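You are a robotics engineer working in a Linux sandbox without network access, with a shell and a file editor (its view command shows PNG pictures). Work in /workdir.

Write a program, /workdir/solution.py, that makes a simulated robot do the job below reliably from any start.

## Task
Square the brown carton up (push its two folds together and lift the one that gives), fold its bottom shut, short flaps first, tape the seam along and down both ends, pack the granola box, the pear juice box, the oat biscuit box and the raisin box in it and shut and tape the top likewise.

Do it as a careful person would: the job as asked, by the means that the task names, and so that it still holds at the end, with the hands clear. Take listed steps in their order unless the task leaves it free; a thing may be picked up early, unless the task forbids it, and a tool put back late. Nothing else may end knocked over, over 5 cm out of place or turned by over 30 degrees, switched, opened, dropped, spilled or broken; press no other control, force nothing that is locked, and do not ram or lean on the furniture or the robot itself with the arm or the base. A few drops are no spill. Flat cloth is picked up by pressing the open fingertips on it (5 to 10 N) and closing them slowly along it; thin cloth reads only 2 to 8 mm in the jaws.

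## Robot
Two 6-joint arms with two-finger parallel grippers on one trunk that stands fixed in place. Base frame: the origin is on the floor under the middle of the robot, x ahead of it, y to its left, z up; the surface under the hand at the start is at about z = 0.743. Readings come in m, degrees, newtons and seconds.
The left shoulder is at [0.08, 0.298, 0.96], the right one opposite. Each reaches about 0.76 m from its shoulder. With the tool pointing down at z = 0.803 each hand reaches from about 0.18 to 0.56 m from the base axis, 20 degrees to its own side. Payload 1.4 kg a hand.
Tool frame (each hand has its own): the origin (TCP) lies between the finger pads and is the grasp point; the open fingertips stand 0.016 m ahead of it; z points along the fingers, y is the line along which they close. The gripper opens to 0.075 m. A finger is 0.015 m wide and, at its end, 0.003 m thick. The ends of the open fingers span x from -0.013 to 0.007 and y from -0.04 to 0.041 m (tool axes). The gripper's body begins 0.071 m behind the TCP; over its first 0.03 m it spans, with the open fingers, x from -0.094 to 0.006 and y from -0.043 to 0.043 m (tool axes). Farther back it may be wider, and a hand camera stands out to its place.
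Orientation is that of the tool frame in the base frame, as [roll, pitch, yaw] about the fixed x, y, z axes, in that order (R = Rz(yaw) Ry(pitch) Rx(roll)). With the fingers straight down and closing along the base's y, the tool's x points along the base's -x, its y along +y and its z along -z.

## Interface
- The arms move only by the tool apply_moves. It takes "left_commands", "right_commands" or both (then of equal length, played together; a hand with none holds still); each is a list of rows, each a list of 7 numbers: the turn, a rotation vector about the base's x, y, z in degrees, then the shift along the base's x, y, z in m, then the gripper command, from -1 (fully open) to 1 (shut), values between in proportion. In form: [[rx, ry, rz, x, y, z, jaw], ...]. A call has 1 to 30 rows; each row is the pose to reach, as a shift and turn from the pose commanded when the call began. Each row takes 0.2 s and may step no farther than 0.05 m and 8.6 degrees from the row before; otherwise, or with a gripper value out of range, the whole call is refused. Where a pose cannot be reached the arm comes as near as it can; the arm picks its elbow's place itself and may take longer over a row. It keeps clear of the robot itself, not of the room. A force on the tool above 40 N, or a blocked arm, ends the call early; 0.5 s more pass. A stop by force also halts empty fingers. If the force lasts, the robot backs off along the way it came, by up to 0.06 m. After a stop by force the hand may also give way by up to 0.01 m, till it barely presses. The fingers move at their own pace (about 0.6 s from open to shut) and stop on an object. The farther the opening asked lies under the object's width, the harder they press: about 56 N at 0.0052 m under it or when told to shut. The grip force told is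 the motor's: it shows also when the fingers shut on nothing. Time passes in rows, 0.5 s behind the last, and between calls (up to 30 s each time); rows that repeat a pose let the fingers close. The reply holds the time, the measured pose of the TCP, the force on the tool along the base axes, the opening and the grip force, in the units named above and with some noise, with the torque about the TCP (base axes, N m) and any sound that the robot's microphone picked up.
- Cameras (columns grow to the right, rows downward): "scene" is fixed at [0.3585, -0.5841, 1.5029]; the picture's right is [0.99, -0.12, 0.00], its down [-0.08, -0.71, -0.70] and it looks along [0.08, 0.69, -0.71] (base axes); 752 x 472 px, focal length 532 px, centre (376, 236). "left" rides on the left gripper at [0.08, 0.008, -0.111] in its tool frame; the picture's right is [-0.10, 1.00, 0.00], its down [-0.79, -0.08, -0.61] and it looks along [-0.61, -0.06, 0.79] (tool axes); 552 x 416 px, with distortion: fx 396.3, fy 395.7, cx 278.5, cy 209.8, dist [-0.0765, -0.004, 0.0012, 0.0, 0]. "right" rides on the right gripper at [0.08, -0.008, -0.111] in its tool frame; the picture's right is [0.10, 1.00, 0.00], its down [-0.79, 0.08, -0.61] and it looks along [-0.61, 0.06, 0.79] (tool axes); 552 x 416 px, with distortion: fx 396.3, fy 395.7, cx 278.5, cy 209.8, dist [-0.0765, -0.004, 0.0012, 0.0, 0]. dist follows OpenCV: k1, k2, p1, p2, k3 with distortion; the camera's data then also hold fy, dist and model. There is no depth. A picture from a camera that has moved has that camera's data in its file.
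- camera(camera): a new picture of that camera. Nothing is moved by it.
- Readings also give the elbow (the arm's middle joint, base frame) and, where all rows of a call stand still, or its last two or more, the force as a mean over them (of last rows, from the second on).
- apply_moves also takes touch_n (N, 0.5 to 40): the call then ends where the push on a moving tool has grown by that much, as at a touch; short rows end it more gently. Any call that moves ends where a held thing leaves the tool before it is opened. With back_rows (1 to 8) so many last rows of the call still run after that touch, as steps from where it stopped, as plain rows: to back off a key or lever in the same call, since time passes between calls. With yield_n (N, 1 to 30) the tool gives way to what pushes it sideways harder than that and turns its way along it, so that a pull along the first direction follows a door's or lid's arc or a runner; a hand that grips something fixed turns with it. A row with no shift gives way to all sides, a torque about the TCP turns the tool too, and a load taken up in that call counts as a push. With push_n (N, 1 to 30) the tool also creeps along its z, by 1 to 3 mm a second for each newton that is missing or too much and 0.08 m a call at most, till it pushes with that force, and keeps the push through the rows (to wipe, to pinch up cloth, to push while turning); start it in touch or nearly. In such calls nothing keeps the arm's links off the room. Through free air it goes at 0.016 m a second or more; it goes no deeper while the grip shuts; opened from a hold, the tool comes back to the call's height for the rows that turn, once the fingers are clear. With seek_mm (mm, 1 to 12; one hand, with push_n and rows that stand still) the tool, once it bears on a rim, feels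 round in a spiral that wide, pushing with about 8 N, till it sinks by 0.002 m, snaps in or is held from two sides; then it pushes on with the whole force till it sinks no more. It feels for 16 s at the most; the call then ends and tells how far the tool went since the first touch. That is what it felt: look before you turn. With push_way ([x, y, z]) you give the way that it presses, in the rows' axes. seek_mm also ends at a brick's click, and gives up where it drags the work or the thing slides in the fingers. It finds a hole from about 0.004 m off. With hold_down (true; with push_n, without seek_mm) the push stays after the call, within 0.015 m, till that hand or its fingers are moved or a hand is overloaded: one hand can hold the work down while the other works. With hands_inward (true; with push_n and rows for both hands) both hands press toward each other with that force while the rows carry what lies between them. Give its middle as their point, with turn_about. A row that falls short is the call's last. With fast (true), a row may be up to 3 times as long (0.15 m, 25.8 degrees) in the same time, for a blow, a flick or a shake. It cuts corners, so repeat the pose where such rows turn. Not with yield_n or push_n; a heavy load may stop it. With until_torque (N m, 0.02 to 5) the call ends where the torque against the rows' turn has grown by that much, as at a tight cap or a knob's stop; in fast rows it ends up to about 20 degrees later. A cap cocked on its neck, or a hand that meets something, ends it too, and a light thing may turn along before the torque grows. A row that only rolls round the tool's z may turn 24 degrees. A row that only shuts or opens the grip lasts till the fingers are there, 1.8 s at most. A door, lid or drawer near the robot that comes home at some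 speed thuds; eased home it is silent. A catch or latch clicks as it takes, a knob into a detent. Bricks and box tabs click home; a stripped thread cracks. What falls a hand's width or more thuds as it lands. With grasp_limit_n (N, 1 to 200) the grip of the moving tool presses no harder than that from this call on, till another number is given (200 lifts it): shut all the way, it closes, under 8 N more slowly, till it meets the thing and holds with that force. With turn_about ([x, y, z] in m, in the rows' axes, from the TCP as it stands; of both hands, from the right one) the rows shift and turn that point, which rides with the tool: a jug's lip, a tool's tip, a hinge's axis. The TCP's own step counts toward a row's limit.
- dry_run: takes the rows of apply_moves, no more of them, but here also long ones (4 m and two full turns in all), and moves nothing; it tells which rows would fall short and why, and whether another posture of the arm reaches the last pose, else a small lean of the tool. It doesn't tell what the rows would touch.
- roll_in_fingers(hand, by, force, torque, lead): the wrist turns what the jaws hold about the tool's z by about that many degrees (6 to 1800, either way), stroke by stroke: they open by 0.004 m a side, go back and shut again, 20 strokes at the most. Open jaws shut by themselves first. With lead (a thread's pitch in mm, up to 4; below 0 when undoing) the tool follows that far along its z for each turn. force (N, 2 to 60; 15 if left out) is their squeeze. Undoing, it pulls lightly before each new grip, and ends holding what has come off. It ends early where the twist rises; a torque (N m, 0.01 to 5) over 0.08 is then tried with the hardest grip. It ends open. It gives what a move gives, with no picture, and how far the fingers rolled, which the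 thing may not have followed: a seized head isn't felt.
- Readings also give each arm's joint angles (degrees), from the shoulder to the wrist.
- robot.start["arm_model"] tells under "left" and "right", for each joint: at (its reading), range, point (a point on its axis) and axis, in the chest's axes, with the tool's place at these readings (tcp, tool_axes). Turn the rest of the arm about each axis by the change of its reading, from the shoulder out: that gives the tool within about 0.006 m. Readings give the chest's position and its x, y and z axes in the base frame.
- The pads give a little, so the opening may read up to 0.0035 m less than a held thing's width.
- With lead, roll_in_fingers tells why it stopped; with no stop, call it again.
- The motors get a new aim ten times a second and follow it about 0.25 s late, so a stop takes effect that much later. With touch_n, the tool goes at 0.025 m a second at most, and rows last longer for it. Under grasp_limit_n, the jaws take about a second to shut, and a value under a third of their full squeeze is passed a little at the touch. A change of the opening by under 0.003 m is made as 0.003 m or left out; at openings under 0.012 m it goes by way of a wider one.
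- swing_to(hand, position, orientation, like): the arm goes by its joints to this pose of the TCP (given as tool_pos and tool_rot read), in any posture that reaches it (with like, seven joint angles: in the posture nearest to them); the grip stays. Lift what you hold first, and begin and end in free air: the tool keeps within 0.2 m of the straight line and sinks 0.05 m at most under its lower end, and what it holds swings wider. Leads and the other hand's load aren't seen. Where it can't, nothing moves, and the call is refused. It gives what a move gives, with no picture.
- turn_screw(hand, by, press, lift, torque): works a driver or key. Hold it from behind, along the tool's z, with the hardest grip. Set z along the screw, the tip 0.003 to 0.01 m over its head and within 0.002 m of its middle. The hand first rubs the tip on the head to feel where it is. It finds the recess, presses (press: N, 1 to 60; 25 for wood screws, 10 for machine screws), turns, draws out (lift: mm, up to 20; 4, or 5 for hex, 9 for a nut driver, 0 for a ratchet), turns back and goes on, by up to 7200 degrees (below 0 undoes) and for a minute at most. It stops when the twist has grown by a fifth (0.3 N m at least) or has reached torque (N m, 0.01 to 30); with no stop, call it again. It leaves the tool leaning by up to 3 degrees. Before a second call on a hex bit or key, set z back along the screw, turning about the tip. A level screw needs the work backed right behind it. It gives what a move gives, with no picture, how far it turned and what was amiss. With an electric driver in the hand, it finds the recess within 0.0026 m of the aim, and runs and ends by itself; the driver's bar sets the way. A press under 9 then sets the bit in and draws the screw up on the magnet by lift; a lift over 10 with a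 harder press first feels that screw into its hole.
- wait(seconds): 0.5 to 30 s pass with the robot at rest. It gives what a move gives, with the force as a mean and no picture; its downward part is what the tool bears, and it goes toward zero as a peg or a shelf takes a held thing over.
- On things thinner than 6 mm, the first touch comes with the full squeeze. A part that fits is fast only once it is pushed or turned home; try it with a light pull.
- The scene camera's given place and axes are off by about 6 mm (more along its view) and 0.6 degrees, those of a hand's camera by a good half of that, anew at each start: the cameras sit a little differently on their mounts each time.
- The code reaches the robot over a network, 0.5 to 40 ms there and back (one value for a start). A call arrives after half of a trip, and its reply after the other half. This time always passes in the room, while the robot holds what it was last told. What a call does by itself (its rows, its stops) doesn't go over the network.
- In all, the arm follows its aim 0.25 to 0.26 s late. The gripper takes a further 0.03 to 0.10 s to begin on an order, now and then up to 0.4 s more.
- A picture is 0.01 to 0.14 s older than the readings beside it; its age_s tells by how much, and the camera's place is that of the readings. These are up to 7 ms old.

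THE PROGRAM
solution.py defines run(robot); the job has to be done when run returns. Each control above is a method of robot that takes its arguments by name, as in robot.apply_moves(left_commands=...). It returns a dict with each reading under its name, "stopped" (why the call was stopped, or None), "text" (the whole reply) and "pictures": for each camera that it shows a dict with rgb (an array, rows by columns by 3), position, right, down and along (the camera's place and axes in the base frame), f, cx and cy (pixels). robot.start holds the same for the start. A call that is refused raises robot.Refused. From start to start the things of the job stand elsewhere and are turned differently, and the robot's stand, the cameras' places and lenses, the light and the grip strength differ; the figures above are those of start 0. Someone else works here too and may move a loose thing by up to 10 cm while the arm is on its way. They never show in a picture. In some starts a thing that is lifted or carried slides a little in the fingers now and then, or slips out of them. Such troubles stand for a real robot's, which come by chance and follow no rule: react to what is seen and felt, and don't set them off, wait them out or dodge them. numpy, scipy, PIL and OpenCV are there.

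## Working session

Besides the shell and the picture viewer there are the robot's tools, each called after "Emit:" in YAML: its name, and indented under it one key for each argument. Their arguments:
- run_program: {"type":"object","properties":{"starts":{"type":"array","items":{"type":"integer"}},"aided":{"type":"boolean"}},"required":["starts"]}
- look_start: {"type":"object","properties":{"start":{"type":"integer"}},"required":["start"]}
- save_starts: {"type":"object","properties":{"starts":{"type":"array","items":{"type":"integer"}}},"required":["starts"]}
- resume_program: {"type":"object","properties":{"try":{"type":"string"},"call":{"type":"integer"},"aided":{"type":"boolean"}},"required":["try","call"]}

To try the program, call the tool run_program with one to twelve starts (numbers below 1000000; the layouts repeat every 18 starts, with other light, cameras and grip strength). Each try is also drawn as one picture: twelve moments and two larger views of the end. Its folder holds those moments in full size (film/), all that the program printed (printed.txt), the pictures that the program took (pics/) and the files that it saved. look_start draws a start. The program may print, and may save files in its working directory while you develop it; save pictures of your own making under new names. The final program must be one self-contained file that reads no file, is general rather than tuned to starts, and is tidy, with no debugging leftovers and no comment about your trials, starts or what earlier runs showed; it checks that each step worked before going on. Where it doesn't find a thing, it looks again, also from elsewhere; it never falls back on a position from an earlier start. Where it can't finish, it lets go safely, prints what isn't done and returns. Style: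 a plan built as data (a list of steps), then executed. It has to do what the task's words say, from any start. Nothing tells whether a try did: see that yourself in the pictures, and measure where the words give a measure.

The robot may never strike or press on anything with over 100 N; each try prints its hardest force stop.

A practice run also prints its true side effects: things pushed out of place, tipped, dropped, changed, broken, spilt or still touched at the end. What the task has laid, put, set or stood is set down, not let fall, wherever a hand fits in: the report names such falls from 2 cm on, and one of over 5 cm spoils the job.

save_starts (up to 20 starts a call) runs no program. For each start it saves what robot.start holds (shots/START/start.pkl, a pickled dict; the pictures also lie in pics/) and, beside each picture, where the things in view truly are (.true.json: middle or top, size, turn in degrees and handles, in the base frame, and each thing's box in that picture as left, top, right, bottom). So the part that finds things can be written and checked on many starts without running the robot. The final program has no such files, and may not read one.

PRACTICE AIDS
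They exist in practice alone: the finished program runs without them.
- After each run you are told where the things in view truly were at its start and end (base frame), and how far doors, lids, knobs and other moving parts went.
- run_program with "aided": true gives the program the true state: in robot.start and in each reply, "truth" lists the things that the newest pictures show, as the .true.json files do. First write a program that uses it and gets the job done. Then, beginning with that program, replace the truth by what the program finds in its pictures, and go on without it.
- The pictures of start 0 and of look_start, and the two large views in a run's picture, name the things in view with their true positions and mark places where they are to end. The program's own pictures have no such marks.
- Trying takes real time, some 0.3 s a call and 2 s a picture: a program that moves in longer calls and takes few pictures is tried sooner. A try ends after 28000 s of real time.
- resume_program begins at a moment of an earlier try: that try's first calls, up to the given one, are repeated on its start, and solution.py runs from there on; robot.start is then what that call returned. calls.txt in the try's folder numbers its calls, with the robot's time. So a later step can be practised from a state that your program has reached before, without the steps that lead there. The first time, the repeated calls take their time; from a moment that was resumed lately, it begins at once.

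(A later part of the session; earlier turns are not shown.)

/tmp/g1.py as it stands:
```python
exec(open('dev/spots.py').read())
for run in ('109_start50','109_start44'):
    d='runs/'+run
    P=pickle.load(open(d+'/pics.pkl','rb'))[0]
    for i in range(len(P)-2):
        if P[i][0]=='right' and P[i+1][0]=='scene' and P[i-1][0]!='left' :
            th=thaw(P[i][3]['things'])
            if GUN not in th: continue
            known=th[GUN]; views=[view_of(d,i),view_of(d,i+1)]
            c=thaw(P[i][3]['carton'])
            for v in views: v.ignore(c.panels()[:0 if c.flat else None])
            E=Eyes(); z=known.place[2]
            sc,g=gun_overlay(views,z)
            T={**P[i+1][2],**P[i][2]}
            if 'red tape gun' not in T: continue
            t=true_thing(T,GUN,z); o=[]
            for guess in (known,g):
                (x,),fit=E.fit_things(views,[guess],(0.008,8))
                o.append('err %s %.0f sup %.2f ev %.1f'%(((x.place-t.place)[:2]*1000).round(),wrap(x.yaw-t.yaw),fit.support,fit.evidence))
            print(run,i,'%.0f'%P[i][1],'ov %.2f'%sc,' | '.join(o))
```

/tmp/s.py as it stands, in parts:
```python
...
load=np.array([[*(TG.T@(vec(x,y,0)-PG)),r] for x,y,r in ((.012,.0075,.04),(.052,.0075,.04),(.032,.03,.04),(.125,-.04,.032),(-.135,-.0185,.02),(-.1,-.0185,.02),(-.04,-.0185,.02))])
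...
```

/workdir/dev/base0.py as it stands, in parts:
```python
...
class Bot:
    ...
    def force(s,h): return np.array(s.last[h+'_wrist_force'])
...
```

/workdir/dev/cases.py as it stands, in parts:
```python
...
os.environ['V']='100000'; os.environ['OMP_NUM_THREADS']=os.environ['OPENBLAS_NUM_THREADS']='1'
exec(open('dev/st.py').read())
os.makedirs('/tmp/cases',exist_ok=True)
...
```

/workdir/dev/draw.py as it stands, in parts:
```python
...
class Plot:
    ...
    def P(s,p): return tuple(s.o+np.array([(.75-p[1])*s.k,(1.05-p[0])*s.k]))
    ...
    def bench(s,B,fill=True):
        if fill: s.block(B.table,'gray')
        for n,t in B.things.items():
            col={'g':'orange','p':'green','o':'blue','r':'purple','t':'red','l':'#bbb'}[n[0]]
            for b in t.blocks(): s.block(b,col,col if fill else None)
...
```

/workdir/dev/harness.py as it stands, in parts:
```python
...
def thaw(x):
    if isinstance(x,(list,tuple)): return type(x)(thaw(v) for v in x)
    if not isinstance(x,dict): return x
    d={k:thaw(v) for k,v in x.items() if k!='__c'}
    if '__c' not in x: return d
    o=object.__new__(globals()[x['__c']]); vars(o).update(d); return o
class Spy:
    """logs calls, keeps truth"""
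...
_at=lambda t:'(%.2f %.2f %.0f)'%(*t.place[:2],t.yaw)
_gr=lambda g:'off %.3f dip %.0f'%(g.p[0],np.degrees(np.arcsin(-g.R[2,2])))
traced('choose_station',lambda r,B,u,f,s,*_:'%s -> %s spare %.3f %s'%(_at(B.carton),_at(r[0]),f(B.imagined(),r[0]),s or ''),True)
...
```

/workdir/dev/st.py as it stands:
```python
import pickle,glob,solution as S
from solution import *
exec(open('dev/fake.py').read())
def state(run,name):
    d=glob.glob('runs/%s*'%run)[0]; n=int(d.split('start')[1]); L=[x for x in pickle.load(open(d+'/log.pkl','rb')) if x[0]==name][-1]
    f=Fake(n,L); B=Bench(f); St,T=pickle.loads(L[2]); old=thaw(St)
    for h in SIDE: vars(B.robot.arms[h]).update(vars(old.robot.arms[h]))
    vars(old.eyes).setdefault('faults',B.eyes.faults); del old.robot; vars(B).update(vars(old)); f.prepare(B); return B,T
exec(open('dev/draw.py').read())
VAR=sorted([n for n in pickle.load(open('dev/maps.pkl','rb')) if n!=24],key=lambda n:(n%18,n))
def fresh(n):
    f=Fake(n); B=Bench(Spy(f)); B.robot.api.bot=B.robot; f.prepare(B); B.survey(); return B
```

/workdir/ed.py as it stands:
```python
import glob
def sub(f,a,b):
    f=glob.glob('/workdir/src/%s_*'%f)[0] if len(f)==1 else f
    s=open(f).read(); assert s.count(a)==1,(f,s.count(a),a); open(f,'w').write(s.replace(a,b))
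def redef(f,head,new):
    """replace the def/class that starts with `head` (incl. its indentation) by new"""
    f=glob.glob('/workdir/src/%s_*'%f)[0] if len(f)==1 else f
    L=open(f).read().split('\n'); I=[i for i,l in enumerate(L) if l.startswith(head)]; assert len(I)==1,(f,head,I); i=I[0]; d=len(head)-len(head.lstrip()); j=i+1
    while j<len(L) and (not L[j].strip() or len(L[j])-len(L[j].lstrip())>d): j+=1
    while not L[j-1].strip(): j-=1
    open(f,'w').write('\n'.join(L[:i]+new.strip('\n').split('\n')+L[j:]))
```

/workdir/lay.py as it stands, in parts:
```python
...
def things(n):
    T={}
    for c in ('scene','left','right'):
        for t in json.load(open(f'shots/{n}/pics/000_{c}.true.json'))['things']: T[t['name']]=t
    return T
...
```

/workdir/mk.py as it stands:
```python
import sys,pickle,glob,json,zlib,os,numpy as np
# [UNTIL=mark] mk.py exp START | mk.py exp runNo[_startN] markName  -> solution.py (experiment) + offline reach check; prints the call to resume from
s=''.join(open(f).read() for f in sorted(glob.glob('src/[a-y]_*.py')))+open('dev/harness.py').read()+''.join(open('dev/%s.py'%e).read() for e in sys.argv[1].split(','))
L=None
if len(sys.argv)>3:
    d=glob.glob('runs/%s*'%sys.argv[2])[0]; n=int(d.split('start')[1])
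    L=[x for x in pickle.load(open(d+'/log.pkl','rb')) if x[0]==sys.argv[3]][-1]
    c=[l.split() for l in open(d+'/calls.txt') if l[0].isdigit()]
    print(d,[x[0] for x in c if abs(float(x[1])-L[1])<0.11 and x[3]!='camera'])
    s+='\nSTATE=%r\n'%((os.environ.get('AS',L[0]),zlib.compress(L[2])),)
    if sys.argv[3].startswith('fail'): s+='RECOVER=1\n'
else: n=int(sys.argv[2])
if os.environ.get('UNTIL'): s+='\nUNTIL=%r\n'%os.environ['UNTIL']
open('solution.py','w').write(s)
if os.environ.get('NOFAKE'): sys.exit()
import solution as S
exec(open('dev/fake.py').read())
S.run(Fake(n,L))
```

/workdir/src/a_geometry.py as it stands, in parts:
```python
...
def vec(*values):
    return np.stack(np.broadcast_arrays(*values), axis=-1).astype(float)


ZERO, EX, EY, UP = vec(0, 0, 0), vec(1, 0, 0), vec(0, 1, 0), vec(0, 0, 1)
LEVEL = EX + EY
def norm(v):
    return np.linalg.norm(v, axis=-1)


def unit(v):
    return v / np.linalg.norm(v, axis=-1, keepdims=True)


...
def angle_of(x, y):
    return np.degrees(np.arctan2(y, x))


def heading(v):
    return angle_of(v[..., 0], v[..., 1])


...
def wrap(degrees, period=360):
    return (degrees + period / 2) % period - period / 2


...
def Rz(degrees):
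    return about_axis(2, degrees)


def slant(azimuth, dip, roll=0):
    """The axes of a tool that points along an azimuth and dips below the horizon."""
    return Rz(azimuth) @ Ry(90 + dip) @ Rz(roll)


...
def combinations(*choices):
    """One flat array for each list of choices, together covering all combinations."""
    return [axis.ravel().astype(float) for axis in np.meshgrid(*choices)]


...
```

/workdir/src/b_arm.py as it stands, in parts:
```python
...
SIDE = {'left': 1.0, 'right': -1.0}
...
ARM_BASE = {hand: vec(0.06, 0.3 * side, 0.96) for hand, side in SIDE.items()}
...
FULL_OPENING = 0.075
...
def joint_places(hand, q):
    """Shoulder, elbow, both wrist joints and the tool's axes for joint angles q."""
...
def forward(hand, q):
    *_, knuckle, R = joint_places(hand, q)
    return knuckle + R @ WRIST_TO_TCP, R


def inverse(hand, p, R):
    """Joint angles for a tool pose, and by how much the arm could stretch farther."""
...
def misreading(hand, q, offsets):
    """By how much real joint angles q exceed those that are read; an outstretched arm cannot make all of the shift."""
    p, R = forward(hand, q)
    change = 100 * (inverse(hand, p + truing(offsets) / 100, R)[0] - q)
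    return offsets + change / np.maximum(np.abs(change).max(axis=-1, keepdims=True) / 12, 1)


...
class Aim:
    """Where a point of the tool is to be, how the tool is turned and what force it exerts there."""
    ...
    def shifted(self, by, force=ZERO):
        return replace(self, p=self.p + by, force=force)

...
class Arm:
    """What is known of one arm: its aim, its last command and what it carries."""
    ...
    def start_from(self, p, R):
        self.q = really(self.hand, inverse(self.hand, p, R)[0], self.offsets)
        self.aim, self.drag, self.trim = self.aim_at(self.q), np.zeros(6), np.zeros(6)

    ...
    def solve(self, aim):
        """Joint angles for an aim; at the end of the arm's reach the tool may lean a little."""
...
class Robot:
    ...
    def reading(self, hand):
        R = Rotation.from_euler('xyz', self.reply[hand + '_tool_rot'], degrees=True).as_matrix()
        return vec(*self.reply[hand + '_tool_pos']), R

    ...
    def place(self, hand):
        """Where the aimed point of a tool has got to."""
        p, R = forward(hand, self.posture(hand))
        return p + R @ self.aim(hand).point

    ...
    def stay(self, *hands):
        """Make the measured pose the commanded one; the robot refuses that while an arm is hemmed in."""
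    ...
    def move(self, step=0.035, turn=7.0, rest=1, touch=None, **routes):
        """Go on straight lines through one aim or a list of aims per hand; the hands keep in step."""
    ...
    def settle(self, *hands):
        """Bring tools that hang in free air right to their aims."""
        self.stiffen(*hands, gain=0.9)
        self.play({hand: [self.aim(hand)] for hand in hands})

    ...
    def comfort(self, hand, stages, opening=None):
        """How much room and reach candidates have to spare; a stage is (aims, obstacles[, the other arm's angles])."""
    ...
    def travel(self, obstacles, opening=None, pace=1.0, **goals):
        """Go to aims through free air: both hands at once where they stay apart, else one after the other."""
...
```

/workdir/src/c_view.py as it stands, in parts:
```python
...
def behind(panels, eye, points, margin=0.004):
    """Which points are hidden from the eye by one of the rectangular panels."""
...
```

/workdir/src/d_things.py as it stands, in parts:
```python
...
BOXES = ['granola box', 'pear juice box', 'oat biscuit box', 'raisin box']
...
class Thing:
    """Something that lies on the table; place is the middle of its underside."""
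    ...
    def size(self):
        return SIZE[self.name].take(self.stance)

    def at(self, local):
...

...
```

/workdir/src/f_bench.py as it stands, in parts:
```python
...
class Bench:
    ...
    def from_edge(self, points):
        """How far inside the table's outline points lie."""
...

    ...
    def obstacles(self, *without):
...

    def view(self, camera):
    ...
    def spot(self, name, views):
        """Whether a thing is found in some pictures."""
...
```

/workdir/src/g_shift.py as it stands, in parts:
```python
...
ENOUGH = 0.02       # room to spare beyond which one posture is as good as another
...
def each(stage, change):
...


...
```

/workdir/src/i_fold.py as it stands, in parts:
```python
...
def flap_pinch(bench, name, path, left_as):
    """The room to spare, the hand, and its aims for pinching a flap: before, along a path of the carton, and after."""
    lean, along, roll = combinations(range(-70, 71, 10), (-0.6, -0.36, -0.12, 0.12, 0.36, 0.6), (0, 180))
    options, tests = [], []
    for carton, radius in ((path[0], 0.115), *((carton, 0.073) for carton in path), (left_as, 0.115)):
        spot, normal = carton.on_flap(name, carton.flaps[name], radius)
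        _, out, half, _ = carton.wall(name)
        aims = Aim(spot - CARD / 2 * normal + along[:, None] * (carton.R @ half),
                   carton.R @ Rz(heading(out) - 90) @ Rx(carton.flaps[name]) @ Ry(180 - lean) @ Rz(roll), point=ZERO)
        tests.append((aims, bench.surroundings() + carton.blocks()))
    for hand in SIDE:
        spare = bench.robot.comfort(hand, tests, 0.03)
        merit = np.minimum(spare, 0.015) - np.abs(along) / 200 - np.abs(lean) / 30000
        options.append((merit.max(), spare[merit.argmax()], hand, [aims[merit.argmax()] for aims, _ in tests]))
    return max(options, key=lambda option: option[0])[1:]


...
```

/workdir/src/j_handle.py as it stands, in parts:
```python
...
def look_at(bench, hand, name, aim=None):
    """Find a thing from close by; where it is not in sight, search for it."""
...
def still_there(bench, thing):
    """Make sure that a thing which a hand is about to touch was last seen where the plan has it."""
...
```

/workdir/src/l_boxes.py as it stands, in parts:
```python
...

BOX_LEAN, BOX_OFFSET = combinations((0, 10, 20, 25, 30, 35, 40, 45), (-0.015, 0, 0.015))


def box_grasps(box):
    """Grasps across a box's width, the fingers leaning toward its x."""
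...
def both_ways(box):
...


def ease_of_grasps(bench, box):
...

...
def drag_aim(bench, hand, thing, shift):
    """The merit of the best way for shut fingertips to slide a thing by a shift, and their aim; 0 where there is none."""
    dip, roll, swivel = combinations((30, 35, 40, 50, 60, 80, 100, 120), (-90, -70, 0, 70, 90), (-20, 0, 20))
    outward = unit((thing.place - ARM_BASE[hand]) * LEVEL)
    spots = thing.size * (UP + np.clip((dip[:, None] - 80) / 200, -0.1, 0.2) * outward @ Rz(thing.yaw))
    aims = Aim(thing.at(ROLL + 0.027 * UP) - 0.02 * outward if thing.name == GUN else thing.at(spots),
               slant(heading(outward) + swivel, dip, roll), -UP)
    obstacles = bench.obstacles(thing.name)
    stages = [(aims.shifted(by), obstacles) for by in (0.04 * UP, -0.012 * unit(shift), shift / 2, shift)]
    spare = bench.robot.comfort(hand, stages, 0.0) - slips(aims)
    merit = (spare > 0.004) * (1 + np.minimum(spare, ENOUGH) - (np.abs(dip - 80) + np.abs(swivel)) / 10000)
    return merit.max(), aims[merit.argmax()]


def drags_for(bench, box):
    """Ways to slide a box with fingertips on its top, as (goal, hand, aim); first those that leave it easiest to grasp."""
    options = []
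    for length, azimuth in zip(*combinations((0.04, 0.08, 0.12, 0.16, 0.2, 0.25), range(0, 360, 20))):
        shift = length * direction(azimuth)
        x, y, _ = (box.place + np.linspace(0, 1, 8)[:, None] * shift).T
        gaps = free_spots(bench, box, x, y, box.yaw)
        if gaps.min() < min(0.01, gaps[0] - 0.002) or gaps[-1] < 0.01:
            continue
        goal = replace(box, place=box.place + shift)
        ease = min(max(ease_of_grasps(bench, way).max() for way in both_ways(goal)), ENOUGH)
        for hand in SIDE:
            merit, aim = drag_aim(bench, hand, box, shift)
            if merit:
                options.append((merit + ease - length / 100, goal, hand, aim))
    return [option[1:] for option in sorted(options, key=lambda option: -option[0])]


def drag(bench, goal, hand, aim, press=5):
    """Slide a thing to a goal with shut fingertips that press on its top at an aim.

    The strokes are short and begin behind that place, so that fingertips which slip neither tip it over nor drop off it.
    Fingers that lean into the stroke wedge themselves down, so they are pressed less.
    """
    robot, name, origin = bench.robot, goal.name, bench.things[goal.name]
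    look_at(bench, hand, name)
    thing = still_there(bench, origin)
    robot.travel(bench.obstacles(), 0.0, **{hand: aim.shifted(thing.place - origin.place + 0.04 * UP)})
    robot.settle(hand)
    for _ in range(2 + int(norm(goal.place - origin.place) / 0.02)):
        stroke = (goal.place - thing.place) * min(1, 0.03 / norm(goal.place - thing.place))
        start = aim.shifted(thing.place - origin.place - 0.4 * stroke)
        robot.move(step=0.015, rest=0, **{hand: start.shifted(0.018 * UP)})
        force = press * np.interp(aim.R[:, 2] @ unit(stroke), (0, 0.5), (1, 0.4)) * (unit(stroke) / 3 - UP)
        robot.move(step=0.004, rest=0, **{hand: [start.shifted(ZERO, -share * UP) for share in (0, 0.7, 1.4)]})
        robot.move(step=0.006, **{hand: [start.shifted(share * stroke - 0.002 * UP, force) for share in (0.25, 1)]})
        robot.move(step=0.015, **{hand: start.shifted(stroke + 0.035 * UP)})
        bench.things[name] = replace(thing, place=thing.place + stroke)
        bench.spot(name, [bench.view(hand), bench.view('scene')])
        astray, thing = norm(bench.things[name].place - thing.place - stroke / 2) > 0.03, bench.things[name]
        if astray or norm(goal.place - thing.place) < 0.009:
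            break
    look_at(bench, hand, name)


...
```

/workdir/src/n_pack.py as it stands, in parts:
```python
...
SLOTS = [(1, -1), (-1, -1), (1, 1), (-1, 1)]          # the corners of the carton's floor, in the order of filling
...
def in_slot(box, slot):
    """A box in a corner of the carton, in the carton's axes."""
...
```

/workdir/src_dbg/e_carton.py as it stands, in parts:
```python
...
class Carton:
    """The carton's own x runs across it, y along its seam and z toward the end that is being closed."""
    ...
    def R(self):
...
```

```bash
cd /workdir && cat dev/g0.py dev/g1.py; sed -n 80,140p dev/harness.py; UNTIL=survey NOFAKE=1 python3 mk.py p 1
```

```text
def patch(B):
    r=B.robot
    for h,a in r.arms.items():
        a.start_from(*r.reading(h)); r.stay(h); a.opening=0.0
    for n in BOXES: B.packed[n]=in_slot(B.things.pop(n),SLOTS[len(B.packed)])
    B.carton=B.last_seen=Carton(vec(0.4535,-0.1545,B.z),46,0.0,0.0,True).shut()

def main(B,done):
    patch(B); B.things[GUN]=Thing(GUN,vec(.4,-.52,B.z),30.0)
    for step in PLAN[-2:]: print(carry_out(B,*step))
    look_at(B,'right',GUN); print(B.gun_home,B.robot.api.T['red tape gun'])
    for n,t in B.things.items():
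        if only and n!=only: continue
        x=T.get({GUN:'red tape gun'}.get(n,n))
        if x: o.append('%s %.0f,%.0f,%.0f'%(n[:4],*(t.place-vec(*x['centre']))[:2]*1000,wrap(t.yaw-x['yaw'],180 if 'box' in n else 360)))
    return ' | '.join(o)+''.join(' | z %.0f'%((B.z-x['foot_top_z'][0])*1000) for n,x in T.items() if 'pear' in n)
def run(api):
    global _T0; _T0=_time.process_time()
    spy=Spy(api); B=Bench(spy); f=_io.StringIO(); done=None
    if 'STATE' in globals():
        done,blob=STATE; S,T=_pk.loads(_zl.decompress(blob)); spy.T={**T,**spy.T}; old=thaw(S)
        for h in SIDE: vars(B.robot.arms[h]).update(vars(old.robot.arms[h]))
        vars(old).setdefault('last_seen',old.carton); del old.robot; vars(old).pop('stations',0); vars(B).update(vars(old))
    spy.bot=B.robot; globals()['_B']=B
    if spy.fake: api.prepare(B)
    with _cl.redirect_stdout(f):
        try: main(B,done)
        except Exception: print(''.join([l[:170]+'\n' for l in _tb.format_exc().splitlines() if l.strip(' ~^')][-7:]))
        mark(B,'end')
    if spy.fake: print(f.getvalue()[-int(_os.environ.get('V',1500)):] if 'V' in _os.environ or 'Error' in f.getvalue() or 'Failed' in f.getvalue() else 'kinematics ok, cpu %.0f'%(_time.process_time()-_T0)); return
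    open('out.txt','w').write(f.getvalue()); _pk.dump(spy.log,open('log.pkl','wb')); _pk.dump((spy.pics,spy.looks),open('pics.pkl','wb'))
NAMES='survey square gun stand shorts longs tape flip pack1 pack2 pack3 pack4 shorts2 longs2 tape2 home clear'.split()
def main(B,done):
    if globals().get('RECOVER'): works(B,'recover',recover)
    for n,step in list(zip(NAMES,PLAN))[NAMES.index(done)+1 if done in NAMES else 0:]:
        if not carry_out(B,*step): print('GAVE UP (Failed) at',n); break
        mark(B,n)
        if n=='survey': print(errs_of(B),*[a.offsets.round(1) for a in B.robot.arms.values()]); report(B)
        if n==globals().get('UNTIL'): break

def roller_report(r,m,miss):
    B=r.bench; a=B.robot.api
    if a.fake: return
    if m[2]%90==0: B.view('left'); B.view('scene')
    R=B.carton.R; o=truth_of(a.now,B.carton); mm=lambda v:(v@R*1000).round().astype(int); g=a.now.get('red tape gun'); p,Rr=forward('right',B.robot.posture('right'))
    print('   roll',m,'miss',mm(miss),'felt',mm(r.felt),'trim',mm(r.trim),'moved',mm(o['p']-B.carton.centre) if 'p' in o else '','%.0f'%(o.get('yaw',np.nan)-B.carton.yaw),
          'gun',mm(vec(*g['centre'])-p-Rr@TAPING.in_tool(vec(0,0,.029))) if g else '',' '.join(x for x in flaps_of(a.now).split() if x[-3:]!='=90'),B.robot.heard[getattr(r,'n',0):].replace('heard:','')); r.n=len(B.robot.heard)
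def felt(r,h):
    a=r.arms[h]; q=inverse(h,*r.reading(h))[0]; lag=inverse(h,a.command.p,a.command.R)[0]-q
    J=np.array([lean_for(h,q,e,a.aim.point) for e in np.eye(3)]).T
    return np.linalg.lstsq(J/friction(q)[:,None],lag/friction(q),rcond=None)[0]
def tips(B,*x):
    c=B.carton; o=truth_of(B.robot.api.now,c); p0=o.get('p',c.centre); r=B.robot
    if not r.api.fake: print('      ',np.round(x,1),' | '.join('%s at %s miss %s F %s'%(h[0],(((r.place(h)-p0)@c.R-UP*HEIGHT/2)*1000).round(),((r.place(h)-r.aim(h).p)@c.R*1000).round(),(felt(r,h)@c.R).round(1)) for h in SIDE))

def folds_report(what):
    B=_B; r=B.robot; c=B.carton
    if r.api.fake: return
    B.view('scene'); B.view('left'); T=r.api.now; R=Rz(c.yaw); f=T.get('brown carton'); o=truth_of(T,c)
    print('    ',what,'#%d'%len(r.api.pics),' | '.join('%s %s F %s'%(h[0],((r.place(h)-c.place)@R*1000).round(),(felt(r,h)@R).round()) for h in SIDE),'span %.0f'%(1000*norm(r.place('left')-r.place('right'))),
          'true',((o['p']-c.place)@R*1000).round() if 'p' in o else '?','%.0f'%(o.get('yaw',np.nan)-c.yaw),o.get('wall'))
def packed_report(B):
    T=B.robot.api.now
    print('     packed:',*['%s %s yaw %.0f tilt %s |'%(n[:4],((vec(*T[n]['centre'])-B.carton.centre)@B.carton.R*1000).round(),wrap(T[n]['yaw']-B.carton.yaw-90,180),T[n].get('tilt')) for n in B.packed if n in T])

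def traced(name,say,after=False):
    f=globals()[name]
    def g(*a,**k):
        if not after: print('  >',name,say(*a))
        r=f(*a,**k)
        if after: print('  >',name,say(r,*a))
        return r
```

Emit:
run_program:
  starts: [271]
  aided: true

```text
start 271: the program ran to its end; ended at 27 s after 30 calls; force stops 0; side effects: none; picture: runs/170_start271/film.png
truly, at the start (base frame, m): brown carton middle [0.386, -0.292, 0.746], turned -124.0 degrees; granola box middle [0.249, -0.106, 0.763], turned 20.0 degrees; brown carton inside top [0.349, -0.267, 0.833], turned -124.0 degrees; pear juice box middle [0.316, 0.097, 0.763], turned 77.0 degrees; oat biscuit box middle [0.469, -0.095, 0.76], turned 1.0 degrees; raisin box middle [0.493, 0.137, 0.757], turned 176.0 degrees; brown carton back bottom flap middle [0.213, -0.381, 0.756], turned to 0.0 degrees (shut 90.0, open 0.0); brown carton front bottom flap middle [0.308, -0.24, 0.746], turned to 0.0 degrees (shut 90.0, open 0.0); brown carton left bottom flap middle [0.331, -0.213, 0.753], turned to 0.0 degrees (shut 90.0, open 0.0); brown carton back wall middle [0.291, -0.433, 0.756], turned to 178.0 degrees (shut 90.0, open 0.0); brown carton left wall middle [0.406, -0.263, 0.753], turned to 2.0 degrees (shut 90.0, open 0.0); brown carton back top flap middle [0.369, -0.486, 0.756], turned to 0.0 degrees (shut 90.0, open 0.0); brown carton front top flap middle [0.464, -0.345, 0.746], turned to 0.0 degrees (shut 90.0, open 0.0); brown carton left top flap middle [0.48, -0.313, 0.753], turned to 0.0 degrees (shut 90.0, open 0.0); leaflet middle [0.676, -0.353, 0.877], turned -96.0 degrees; red tape gun middle [0.291, -0.7, 0.774], turned 2.0 degrees
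truly, at the end (base frame, m): brown carton middle [0.386, -0.292, 0.746], turned -124.0 degrees; granola box middle [0.249, -0.106, 0.763], turned 20.0 degrees; brown carton inside top [0.349, -0.267, 0.833], turned -124.0 degrees; pear juice box middle [0.316, 0.097, 0.763], turned 77.0 degrees; oat biscuit box middle [0.469, -0.095, 0.76], turned 1.0 degrees; raisin box middle [0.493, 0.137, 0.757], turned 176.0 degrees; brown carton left bottom flap middle [0.331, -0.213, 0.753], turned to 0.0 degrees (shut 90.0, open 0.0); brown carton front bottom flap middle [0.308, -0.24, 0.746], turned to 0.0 degrees (shut 90.0, open 0.0); brown carton back bottom flap middle [0.213, -0.381, 0.756], turned to 0.0 degrees (shut 90.0, open 0.0); brown carton left wall middle [0.406, -0.263, 0.753], turned to 2.0 degrees (shut 90.0, open 0.0); brown carton right bottom flap middle [0.197, -0.413, 0.749], turned to -0.0 degrees (shut 90.0, open 0.0); brown carton back wall middle [0.291, -0.433, 0.756], turned to 178.0 degrees (shut 90.0, open 0.0); brown carton left top flap middle [0.48, -0.313, 0.753], turned to 0.0 degrees (shut 90.0, open 0.0); brown carton front top flap middle [0.464, -0.345, 0.746], turned to 0.0 degrees (shut 90.0, open 0.0); brown carton back top flap middle [0.369, -0.486, 0.756], turned to 0.0 degrees (shut 90.0, open 0.0)
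truly, parts that move: brown carton back bottom flap turns from 90 (shut) to 0 (open) degrees: 0 at the start, 0 to 0 on the way, 0 at the end; brown carton front bottom flap turns from 90 (shut) to 0 (open) degrees: 0 at the start, 0 to 0 on the way, 0 at the end; brown carton left bottom flap turns from 90 (shut) to 0 (open) degrees: 0 at the start, 0 to 0 on the way, 0 at the end; brown carton back wall turns from 90 (shut) to 0 (open) degrees: 178 at the start, 178 to 178 on the way, 178 at the end; brown carton left wall turns from 90 (shut) to 0 (open) degrees: 2 at the start, 2 to 2 on the way, 2 at the end; brown carton back top flap turns from 90 (shut) to 0 (open) degrees: 0 at the start, 0 to 0 on the way, 0 at the end; brown carton front top flap turns from 90 (shut) to 0 (open) degrees: 0 at the start, 0 to 0 on the way, 0 at the end; brown carton left top flap turns from 90 (shut) to 0 (open) degrees: 0 at the start, 0 to 0 on the way, 0 at the end
```

```bash
cd /workdir; cat runs/170_start271/out.txt; sed -n 140,175p dev/harness.py | cut -c1-260; cat > dev/d0.py <<'E'

J='pear juice box'
def patch(B):
    r=B.robot
    for h,a in r.arms.items():
        a.start_from(*r.reading(h)); r.stay(h); a.opening=FULL_OPENING
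    for n in BOXES:
        if n!=J: B.packed[n]=in_slot(B.things.pop(n),SLOTS[len(B.packed)])
    B.carton=B.last_seen=Carton(vec(0.405,-0.03,B.z),-40,0.0,0.0,True)
    B.things[J]=Thing(J,vec(.277,.152,B.z),145.)
E
cat > dev/t.py <<'E'
exec(open('dev/st.py').read()); exec(open('dev/d0.py').read())
B,T=state('170_start271','survey'); B.robot.api=Spy(B.robot.api); B.robot.api.bot=B.robot; patch(B); S._B=B
print(B.carton)
ds=drags_for(B,B.things[J])
for goal,hand,aim in ds[:12]:
    t=B.things[J]; sh=goal.place-t.place; out=(t.place-ARM_BASE[hand])*LEVEL; q=B.robot.arms[hand].solve(aim); w=(joint_places(hand,q)[2]-aim.p)*LEVEL
    print(hand,sh.round(3),'dip %.0f'%(90-angle_of(-aim.R[2,2],aim.R[:,2]@unit(out))),'lever %.3f %.3f'%(norm(w),w@unit(sh)),q.round())
_c=Arm.commands
def c(s,path,joints):
    r=_c(s,path,joints)
    if s.hand=='right' and len(path)<12:
        print('call')
        for a,q,x in zip(path,joints,r):
            read=q-misreading(s.hand,q,s.offsets); print('  ',a.p.round(3),a.force.round(1),'read',read[1:4].round(1),'cmd-read',(inverse(s.hand,x.p,x.R)[0]-read)[1:4].round(1),'z %.4f'%x.p[2])
    return r
Arm.commands=c
goal,hand,aim=[d for d in ds if d[1]=='right'][0]; drag(B,goal,hand,aim)
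E
python3 -c "exec(open('dev/t.py').read())" | cut -c1-150 | head -80
```

```text
== mark survey 26.7 cpu 27
gran -1,-3,0 | pear -1,2,-0 | oat  0,-3,0 | rais 1,2,-1 | tape -0,-4,1 | leaf -3,-3,-0 | z -2 [-0.7 -0.4  0.2  3.3 -0.7 -0. ] [ 0.3 -0.5  0.5  2.2 -1.1  3.3]
   peek#21 t=27 | err [-3. -5. -3.] 0 wall 2.0 
== mark end 26.7 cpu 27
        return r
    globals()[name]=g
_at=lambda t:'(%.2f %.2f %.0f)'%(*t.place[:2],t.yaw)
_gr=lambda g:'off %.3f dip %.0f'%(g.p[0],np.degrees(np.arcsin(-g.R[2,2])))
traced('choose_station',lambda r,B,u,f,s,*_:'%s -> %s spare %.3f %s'%(_at(B.carton),_at(r[0]),f(B.imagined(),r[0]),s or ''),True)
traced('plan_shift',lambda r,B,g:'%s -> %s'%(_at(B.carton),_at(r[1][-1])),True)
traced('drag',lambda B,b,h,a,*r:'%s %s -> %s %s z %s nx %.2f'%(b.name,_at(B.things[b.name]),_at(b),h,a.R[:,2].round(2),a.R[2,0]))
traced('pick_up',lambda B,h,n,g:'%s %s %s'%(n,_at(B.things[n]),_gr(g)))
traced('pinch_flap',lambda B,h,b,p:'%s at %s z %s x %s'%(h,((p.p-B.carton.centre)@B.carton.R*1000).round(),(p.R[:,2]@B.carton.R).round(2),(p.R[:,0]@B.carton.R).round(2)))
traced('put_down',lambda B,h,g,t:_at(t))
_recover=recover
def recover(B):
    a=B.robot.api; k=sum(n.startswith('fail') for n,*_ in a.log)+1
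    mark(B,'fail%d'%k); _recover(B); mark(B,'rec%d'%k)

_spot=Bench.spot
def _s(B,name,views):
    r=_spot(B,name,views); print('   spot',r,errs_of(B,name)); return r
Bench.spot=_s
_reaches=Roller.reaches
def _r(r,m):
    aim,f=r.at(*m),r.felt; ok=_reaches(r,m); B=r.bench
    if not B.robot.api.fake:
        mm=lambda v:(v@B.carton.R*1000).round().astype(int)
        print('   roll',m,ok,'miss',mm(B.robot.place('right')-aim.p-f),'felt',mm(r.felt),'trim',mm(r.trim),'FL',np.round(B.robot.reply['left_wrist_force']),B.robot.heard[getattr(r,'n',0):].replace('heard:','')); r.n=len(B.robot.heard)
    return ok
Roller.reaches=_r
_sight=Roller.sight
def _si(r):
    p=r.point; _sight(r); print('      sight',((r.bench.robot.aim('right').R@(r.point-p))@r.bench.carton.R*1000).round())
Roller.sight=_si
traced('tape_contrast',lambda r,*a:' '.join('%d'%round(100*x) for x in r),True)
_pack=pack_a_box
def _p(B):
    _pack(B)
    if not B.robot.api.fake: packed_report(B)
Carton(place=array([ 0.405, -0.03 ,  0.743]), yaw=-40, tip=0.0, skew=0.0, based=True, flaps={'near': 0.0, 'far': 0.0, 'left': 0.0, 'right': 0.0})
left [0.031 0.026 0.   ] dip 80 lever 0.059 0.025 [-24.   8. 145.  18.   2. -80.]
right [ 0.038 -0.014  0.   ] dip 80 lever 0.004 -0.000 [64. 61. 55. 55.  0.  0.]
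left [0.038 0.014 0.   ] dip 80 lever 0.059 0.006 [-24.   8. 145.  18.   2. -80.]
left [ 0.038 -0.014  0.   ] dip 80 lever 0.059 -0.033 [-24.   8. 145.  18.   2. -80.]
left [0.061 0.051 0.   ] dip 80 lever 0.059 0.025 [-24.   8. 145.  18.   2. -80.]
left [0.04  0.069 0.   ] dip 80 lever 0.059 0.042 [-24.   8. 145.  18.   2. -80.]
left [0.014 0.079 0.   ] dip 80 lever 0.059 0.054 [-24.   8. 145.  18.   2. -80.]
left [0.075 0.027 0.   ] dip 80 lever 0.059 0.006 [-24.   8. 145.  18.   2. -80.]
left [0.04 0.   0.  ] dip 80 lever 0.059 -0.015 [-24.   8. 145.  18.   2. -80.]
left [0.113 0.041 0.   ] dip 80 lever 0.059 0.006 [-24.   8. 145.  18.   2. -80.]
left [0.08 0.   0.  ] dip 80 lever 0.059 -0.015 [-24.   8. 145.  18.   2. -80.]
left [0.15  0.055 0.   ] dip 80 lever 0.059 0.006 [-24.   8. 145.  18.   2. -80.]
  > drag pear juice box (0.28 0.15 145) -> (0.31 0.14 145) right z [ 0.08  0.16 -0.98] nx -0.17
call
   [0.258 0.112 0.865] [0. 0. 0.] read [46.4 64.6 56.8] cmd-read [ 1.6 -1.   1.5] z 0.8578
   [0.264 0.125 0.856] [0. 0. 0.] read [50.8 58.8 58.2] cmd-read [ 1.6 -1.   1.5] z 0.8477
   [0.27  0.136 0.845] [0. 0. 0.] read [55.2 53.1 59.5] cmd-read [ 1.7 -1.   1.5] z 0.8367
   [0.277 0.152 0.819] [0. 0. 0.] read [59.7 47.2 60.9] cmd-read [ 1.7 -0.9  0.7] z 0.8248
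   [0.277 0.152 0.819] [0. 0. 0.] read [59.7 47.2 60.9] cmd-read [ 1.7 -0.9  0.7] z 0.8248
call
   [0.277 0.152 0.819] [0. 0. 0.] read [59.7 47.2 60.9] cmd-read [ 1.7 -1.   0.8] z 0.8248
   [0.277 0.152 0.819] [0. 0. 0.] read [59.7 47.2 60.9] cmd-read [ 1.7 -1.   0.8] z 0.8248
call
   [0.271 0.154 0.808] [0. 0. 0.] read [59.9 49.4 58.5] cmd-read [ 1.7  0.9 -2.1] z 0.8056
   [0.266 0.156 0.797] [0. 0. 0.] read [60.2 51.3 56.3] cmd-read [ 1.7  0.9 -0.7] z 0.7946
call
   [0.266 0.156 0.793] [0. 0. 0.] read [60.4 51.8 55.7] cmd-read [ 1.7  0.9 -1.1] z 0.7910
   [0.266 0.156 0.79 ] [0. 0. 0.] read [60.6 52.2 55. ] cmd-read [ 1.7  0.9 -1.1] z 0.7874
   [0.266 0.156 0.786] [0. 0. 0.] read [60.8 52.7 54.4] cmd-read [ 1.7  0.9 -1.1] z 0.7838
   [0.266 0.156 0.783] [0. 0. 0.] read [61.  53.1 53.8] cmd-read [ 1.7  0.9 -1.1] z 0.7802
   [0.266 0.156 0.779] [0. 0. 0.] read [61.2 53.5 53.1] cmd-read [ 1.7  0.9 -0.7] z 0.7766
   [0.266 0.156 0.779] [ 0.   0.  -0.7] read [61.2 53.5 53.1] cmd-read [ 1.9  1.1 -0.7] z 0.7740
   [0.266 0.156 0.779] [ 0.   0.  -1.4] read [61.2 53.5 53.1] cmd-read [ 2.2  1.2 -0.7] z 0.7715
call
   [0.269 0.155 0.778] [ 0.8 -0.3 -3.1] read [61.3 53.5 53. ] cmd-read [ 2.8  1.  -0.8] z 0.7663
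   [0.273 0.154 0.777] [ 1.5 -0.6 -4.9] read [61.5 53.5 52.9] cmd-read [ 3.4  0.7 -0.8] z 0.7617
   [0.278 0.152 0.777] [ 1.5 -0.6 -4.9] read [61.6 53.2 53. ] cmd-read [ 3.4 -0.1  0.2] z 0.7652
   [0.283 0.15  0.777] [ 1.5 -0.6 -4.9] read [61.7 52.9 53.2] cmd-read [ 3.4 -0.1  0.7] z 0.7652
   [0.289 0.148 0.777] [ 1.5 -0.6 -4.9] read [61.9 52.6 53.3] cmd-read [ 3.4 -0.1  0.7] z 0.7652
   [0.294 0.146 0.777] [ 1.5 -0.6 -4.9] read [62.1 52.2 53.5] cmd-read [ 3.4 -0.1  0.5] z 0.7651
   [0.294 0.146 0.777] [ 1.5 -0.6 -4.9] read [62.1 52.2 53.5] cmd-read [ 3.4 -0.1  0.5] z 0.7651
call
   [0.294 0.146 0.789] [ 1.  -0.4 -3.3] read [61.4 50.7 55.7] cmd-read [-0.6 -0.4  2. ] z 0.8120
   [0.294 0.146 0.802] [ 0.5 -0.2 -1.6] read [60.8 49.  58. ] cmd-read [-1.1 -0.7  2.1] z 0.8302
   [0.294 0.146 0.814] [0. 0. 0.] read [60.4 46.9 60.4] cmd-read [-1.7 -1.   0.8] z 0.8488
   [0.294 0.146 0.814] [0. 0. 0.] read [60.4 46.9 60.4] cmd-read [-1.7 -1.   0.8] z 0.8488
call
   [0.298 0.144 0.805] [0. 0. 0.] read [60.9 48.1 58.9] cmd-read [ 1.3  0.9 -1.6] z 0.8065
   [0.301 0.143 0.797] [0. 0. 0.] read [61.4 49.  57.4] cmd-read [ 1.7  0.9 -0.7] z 0.7943
call
   [0.301 0.143 0.793] [0. 0. 0.] read [61.5 49.5 56.7] cmd-read [ 1.7  0.9 -1.1] z 0.7907
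   [0.301 0.143 0.79 ] [0. 0. 0.] read [61.7 50.  56.1] cmd-read [ 1.7  0.9 -1.1] z 0.7871
   [0.301 0.143 0.786] [0. 0. 0.] read [61.9 50.5 55.4] cmd-read [ 1.7  0.9 -1.1] z 0.7835
   [0.301 0.143 0.783] [0. 0. 0.] read [62.1 50.9 54.8] cmd-read [ 1.7  0.9 -1.1] z 0.7799
   [0.301 0.143 0.779] [0. 0. 0.] read [62.3 51.4 54.2] cmd-read [ 1.7  0.9 -0.7] z 0.7762
   [0.301 0.143 0.779] [ 0.   0.  -0.7] read [62.3 51.4 54.2] cmd-read [ 2.   1.1 -0.7] z 0.7737
   [0.301 0.143 0.779] [ 0.   0.  -1.4] read [62.3 51.4 54.2] cmd-read [ 2.2  1.2 -0.7] z 0.7711
call
   [0.304 0.142 0.777] [ 1.5 -0.6 -4.9] read [62.5 51.4 53.9] cmd-read [ 3.4  1.6 -0.9] z 0.7579
   [0.307 0.141 0.777] [ 1.5 -0.6 -4.9] read [62.7 51.  54.1] cmd-read [ 3.4 -0.1  0.3] z 0.7650
   [0.311 0.14  0.777] [ 1.5 -0.6 -4.9] read [62.9 50.7 54.3] cmd-read [ 3.4 -0.1  0.5] z 0.7650
   [0.311 0.14  0.777] [ 1.5 -0.6 -4.9] read [62.9 50.7 54.3] cmd-read [ 3.4 -0.1  0.5] z 0.7650
call
   [0.311 0.14  0.789] [ 1.  -0.4 -3.3] read [62.2 49.2 56.5] cmd-read [-0.6 -0.4  1.9] z 0.8121
   [0.311 0.14  0.802] [ 0.5 -0.2 -1.6] read [61.7 47.3 58.8] cmd-read [-1.2 -0.7  2.1] z 0.8303
   [0.311 0.14  0.814] [0. 0. 0.] read [61.4 45.2 61.3] cmd-read [-1.7 -1.   0.8] z 0.8489
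   [0.311 0.14  0.814] [0. 0. 0.] read [61.4 45.2 61.3] cmd-read [-1.7 -1.   0.8] z 0.8489
call
   [0.304 0.124 0.842] [0. 0. 0.] read [56.8 51.  60. ] cmd-read [-1.7  1.  -1.5] z 0.8525
   [0.298 0.113 0.853] [0. 0. 0.] read [52.2 56.8 58.8] cmd-read [-1.6  0.9 -1.5] z 0.8634
   [0.292 0.1   0.864] [0. 0. 0.] read [47.7 62.6 57.5] cmd-read [-1.6  1.  -1.5] z 0.8732
   [0.284 0.086 0.873] [0. 0. 0.] read [43.2 68.4 56.3] cmd-read [-1.5  0.9 -0.7] z 0.8817
   [0.284 0.086 0.873] [0. 0. 0.] read [43.2 68.4 56.3] cmd-read [-1.5  0.9 -0.7] z 0.8817
```

```bash
cd /workdir && python3 - <<'E'
exec(open('ed.py').read())
sub('l',"""BOX_LEAN, BOX_OFFSET = combinations((0, 10, 20, 25, 30, 35, 40, 45), (-0.015, 0, 0.015))
""","""BOX_LEAN, BOX_OFFSET = combinations((0, 10, 20, 25, 30, 35, 40, 45), (-0.015, 0, 0.015))
FRAGILE = 'pear juice box'        # a drink carton dents under fingertips that press on it
RUN_UP = 0.02                     # how far from a box the fingertips come down to push it
""")
sub('l','''def drags_for(bench, box):
    """Ways to slide a box with fingertips on its top, as (goal, hand, aim); first those that leave it easiest to grasp."""
''','''def behind(box, shift, gap):
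    """A place low beside a box from which a shift leads through its middle."""
    way = unit(shift) @ Rz(box.yaw)
    return box.at(0.016 * UP - way / np.max(np.abs(way) / (box.size / 2 + gap)))


def push_aim(bench, hand, box, shift):
    """Like drag_aim, for pushing a box from behind, which has more merit; the aim is level with its top."""
    dip, roll, swivel = combinations(range(50, 131, 10), range(-90, 91, 30), (-20, 0, 20))
    low = Aim(behind(box, shift, RUN_UP), slant(heading(box.place - ARM_BASE[hand]) + swivel, dip, roll))
    aims = low.shifted((box.at(box.size) - low.p) * UP, unit(shift))
    stages = [(aim, bench.obstacles()) for aim in (aims.shifted(0.04 * UP), low)]
    stages += [(replace(low, p=behind(box, shift, 0.0) + by), bench.obstacles(box.name)) for by in (shift / 2, shift)]
    spare = bench.robot.comfort(hand, stages, 0.0)
    merit = (spare > 0.004) * (2 + np.minimum(spare, ENOUGH) - (np.abs(dip - 80) + np.abs(swivel)) / 10000)
    return merit.max(), aims[merit.argmax()]


def drags_for(bench, box):
    """Ways to slide a box, as (goal, hand, aim); first those that spare it and leave it easiest to grasp."""
''')
sub('l','''        for hand in SIDE:
            merit, aim = drag_aim(bench, hand, box, shift)
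''','''        for hand, aim_for in itertools.product(SIDE, [drag_aim] + [push_aim] * (box.name == FRAGILE)):
            merit, aim = aim_for(bench, hand, box, shift)
''')
redef('l','def drag(','''def pressing_stroke(robot, hand, aim, stroke, press):
    """Slide a thing a little with fingertips that press on its top at an aim.

    They begin behind that place, so that they neither tip it over nor drop off it if they slip.
    Fingers that lean into the stroke wedge themselves down, so they are pressed less.
    """
    start = aim.shifted(-0.4 * stroke)
    force = press * np.interp(aim.R[:, 2] @ unit(stroke), (0, 0.5), (1, 0.4)) * (unit(stroke) / 3 - UP)
    robot.move(step=0.015, rest=0, **{hand: start.shifted(0.018 * UP)})
    robot.move(step=0.004, rest=0, **{hand: [start.shifted(ZERO, -share * UP) for share in (0, 0.7, 1.4)]})
    robot.move(step=0.006, **{hand: [start.shifted(share * stroke - 0.002 * UP, force) for share in (0.25, 1)]})
    robot.move(step=0.015, **{hand: start.shifted(stroke + 0.035 * UP)})


def pushing_stroke(robot, hand, aim, stroke, box):
    """Push a box along a little with fingertips that come down behind it."""
    start, over = Aim(behind(box, stroke, RUN_UP), aim.R), (box.size[2] + 0.02) * UP
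    robot.move(step=0.015, **{hand: start.shifted(over)})
    robot.move(step=0.007, **{hand: [start, Aim(behind(box, stroke, 0.004) + stroke, aim.R)]})
    robot.move(step=0.015, **{hand: [start.shifted(stroke), start.shifted(stroke + over)]})


def drag(bench, goal, hand, aim, press=5):
    """Slide a thing to a goal in short strokes of the shut fingertips, and look after each."""
    robot, name, origin = bench.robot, goal.name, bench.things[goal.name]
    look_at(bench, hand, name)
    thing = still_there(bench, origin)
    robot.travel(bench.obstacles(), 0.0, **{hand: aim.shifted(thing.place - origin.place + 0.04 * UP)})
    robot.settle(hand)
    for _ in range(2 + int(norm(goal.place - origin.place) / 0.02)):
        stroke = (goal.place - thing.place) * min(1, 0.03 / norm(goal.place - thing.place))
        if aim.force[2] < 0:
            pressing_stroke(robot, hand, aim.shifted(thing.place - origin.place), stroke, press)
        else:
            pushing_stroke(robot, hand, aim, stroke, thing)
        bench.things[name] = replace(thing, place=thing.place + stroke)
        bench.spot(name, [bench.view(hand), bench.view('scene')])
        astray, thing = norm(bench.things[name].place - thing.place - stroke / 2) > 0.03, bench.things[name]
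        if astray or norm(goal.place - thing.place) < 0.009:
            break
    look_at(bench, hand, name)
''')
E
NOFAKE=1 python3 mk.py p 14; cat > dev/t.py <<'E'
exec(open('dev/st.py').read()); exec(open('dev/d0.py').read())
import time
def show(n,B):
    t=B.things[J]; t0=time.time(); ds=drags_for(B,t); P=[d for d in ds if d[2].force[2]>=0]
    print(n,t.place[:2].round(2),round(t.yaw),len(ds),'pushes',len(P),'%.1fs'%(time.time()-t0))
    for goal,hand,aim in P[:3]:
        sh=goal.place-t.place; out=(t.place-ARM_BASE[hand])*LEVEL
        print('   ',hand,sh.round(3),'dip %.0f'%(90-angle_of(-aim.R[2,2],aim.R[:,2]@unit(out))),'in box %.0f'%wrap(heading(sh)-t.yaw,180),'tool',(unit(sh)@aim.R).round(1),'ease %.3f'%max(ease_of_grasps(B,w).max() for w in both_ways(goal)))
B,T=state('170_start271','survey'); B.robot.api=Spy(B.robot.api); B.robot.api.bot=B.robot; patch(B); show(271,B)
R=[]
for n in VAR:
    for kind,x in pickle.load(open('/tmp/cases0/%d.pkl'%n,'rb')):
        x=thaw(pickle.loads(x))
        if kind=='drag' and x[1].name==J: show(n,x[0])
        if kind=='route':
            B,hand,goal,obs,other,w=x; a=B.robot.arms[hand]
            cnt=np.ceil(np.max(np.abs(np.diff(w,axis=0))/(5,6,7,7,7,8),axis=1)/.75).astype(int)
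            q=np.vstack([np.linspace(u,v,k,endpoint=False) for u,v,k in zip(w,w[1:],cnt)]+[w[-1]]); p,Rr=forward(hand,q); p=p+Rr@a.weight_at
            e=B.from_edge(p); h=p[:,2]-B.z
            R.append((n,hand=='left',len(w),len(q),(e<0).sum(),(e<0.02+0.2*h).sum(),e.min()-min(e[0],e[-1]),min(e[0],e[-1])))
R=np.array(R)
for left in (1,0):
  for k in (2,4):
    X=R[(R[:,1]==left)&(R[:,2]==k)]; print('left' if left else 'right','corners',k,'n',len(X),'rows',X[:,3].sum(),'beyond',X[:,4].sum(),'risky',X[:,5].sum(),'outward>2cm',(X[:,6]<-.02).sum(),'ends<5cm',(X[:,7]<.05).sum())
E
python3 -c "exec(open('dev/t.py').read())" | cut -c1-150
```

```text
271 [0.28 0.15] 145 72 pushes 32 1.4s
    left [0.04  0.069 0.   ] dip 80 in box -85 tool [ 0.9  0.4 -0. ] ease 0.036
    left [0.014 0.079 0.   ] dip 70 in box -65 tool [ 1.   0.1 -0.1] ease 0.029
    right [0.04  0.069 0.   ] dip 70 in box -85 tool [-0.8 -0.5  0.3] ease 0.036
217 [0.28 0.15] -35 77 pushes 37 1.3s
    right [0.007 0.039 0.   ] dip 60 in box -65 tool [-0.8  0.3  0.5] ease 0.020
    right [0.014 0.079 0.   ] dip 60 in box -65 tool [-0.8  0.3  0.5] ease 0.030
    right [0.02  0.035 0.   ] dip 60 in box -85 tool [-0.7 -0.5  0.5] ease 0.022
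7 [0.17 0.44] 96 39 pushes 10 1.7s
    left [-0.021  0.118  0.   ] dip 109 in box 4 tool [ 0.9  0.3 -0.1] ease 0.029
    left [-0.02  -0.035  0.   ] dip 120 in box -36 tool [ 0.7 -0.6  0.5] ease -0.001
    left [-0.031  0.026  0.   ] dip 120 in box 44 tool [-0.  1. -0.] ease -0.001
9 [0.24 0.34] 48 109 pushes 53 2.9s
    left [0.014 0.079 0.   ] dip 90 in box 32 tool [0.9 0.4 0. ] ease 0.017
    left [ 0.021 -0.118  0.   ] dip 90 in box 52 tool [ 1.  0. -0.] ease 0.024
    left [ 0.014 -0.079  0.   ] dip 90 in box 52 tool [ 1.  0. -0.] ease 0.017
2011 [0.72 0.05] 36 99 pushes 5 1.7s
    left [0.02  0.035 0.   ] dip 52 in box 24 tool [ 1.  -0.1 -0.1] ease -0.107
    left [0.031 0.026 0.   ] dip 52 in box 4 tool [1.  0.1 0.1] ease -0.123
    left [-0.007 -0.039  0.   ] dip 52 in box 44 tool [-0.9  0.4  0.3] ease -0.129
3073 [0.65 0.04] 37 194 pushes 59 2.2s
    right [-0.04   0.069  0.   ] dip 50 in box 83 tool [1. 0. 0.] ease 0.029
    right [-0.06   0.104  0.   ] dip 50 in box 83 tool [1. 0. 0.] ease 0.043
    right [-0.08   0.139  0.   ] dip 50 in box 83 tool [1. 0. 0.] ease 0.044
3073 [0.61 0.11] 37 51 pushes 26 2.1s
    left [-0.06   0.104  0.   ] dip 60 in box 83 tool [ 0.9  0.2 -0.4] ease 0.026
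    left [-0.08   0.139  0.   ] dip 60 in box 83 tool [ 0.9  0.2 -0.4] ease 0.042
    left [-0.1    0.173  0.   ] dip 60 in box 83 tool [ 0.9  0.2 -0.4] ease 0.045
left corners 2 n 155 rows 1966.0 beyond 0.0 risky 9.0 outward>2cm 0 ends<5cm 40
left corners 4 n 240 rows 4779.0 beyond 8.0 risky 90.0 outward>2cm 16 ends<5cm 38
right corners 2 n 90 rows 1044.0 beyond 0.0 risky 0.0 outward>2cm 0 ends<5cm 0
right corners 4 n 209 rows 7018.0 beyond 283.0 risky 939.0 outward>2cm 30 ends<5cm 80
```

```bash
cd /workdir && grep -n "class Block" -A22 src/a_geometry.py; grep -n "ENOUGH =" src/*.py; grep -n "from_edge" src/*.py | cut -c1-120; python3 - <<'E'
exec(open('ed.py').read())
sub('l','''Like drag_aim, for pushing a box from behind, which has more merit; the aim is level with its top.''','''Like drag_aim, for pushing a box from behind; the aim is level with its top.''')
sub('l','''(2 + np.minimum(spare, ENOUGH)''','''(1 + np.minimum(spare, ENOUGH)''')
sub('l','''options.append((merit + ease - length / 100, goal, hand, aim))''','''options.append((merit + ease - length / 100 + (aim_for is push_aim and ease > 0.004), goal, hand, aim))''')
E
```

```text
107:class Block:
108-    """A cuboid: its middle, its axes and its edge lengths."""
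109-    centre: np.ndarray
110-    R: np.ndarray
111-    size: np.ndarray
112-    touchable: bool = False       # whether the fingers are meant to come right up to it
113-
114-    def distance(self, points):
115-        d = np.abs((points - self.centre) @ self.R) - self.size / 2
116-        return norm(np.maximum(d, 0)) + np.minimum(d.max(axis=-1), 0)
117-
118-
119-def distance_to(blocks, points):
120-    return np.min([block.distance(points) for block in blocks], axis=0, initial=1.0)
121-
src/g_shift.py:5:ENOUGH = 0.02       # room to spare beyond which one posture is as good as another
src/f_bench.py:37:    def from_edge(self, points):
src/f_bench.py:44:        return min(self.from_edge(feet).min() + 0.01 if on_table else 1.0,
src/g_shift.py:38:        least = min(least, spare[best], bench.from_edge(ends[0][0].p) if path[0].flat else 1.0)
src/g_shift.py:58:        if (min(gaps) < min(0.008, gaps[0] - 0.003) or bench.from_edge(path[-1].place) < 0.06
src/k_tape.py:121:    return np.minimum(distance_to(others, parts) - 0.06, bench.from_edge(parts) - 0.01).min(axis=0)
src/l_boxes.py:28:    return np.minimum(distance_to(others, points), 3 * bench.from_edge(points)).min(axis=-1)
```

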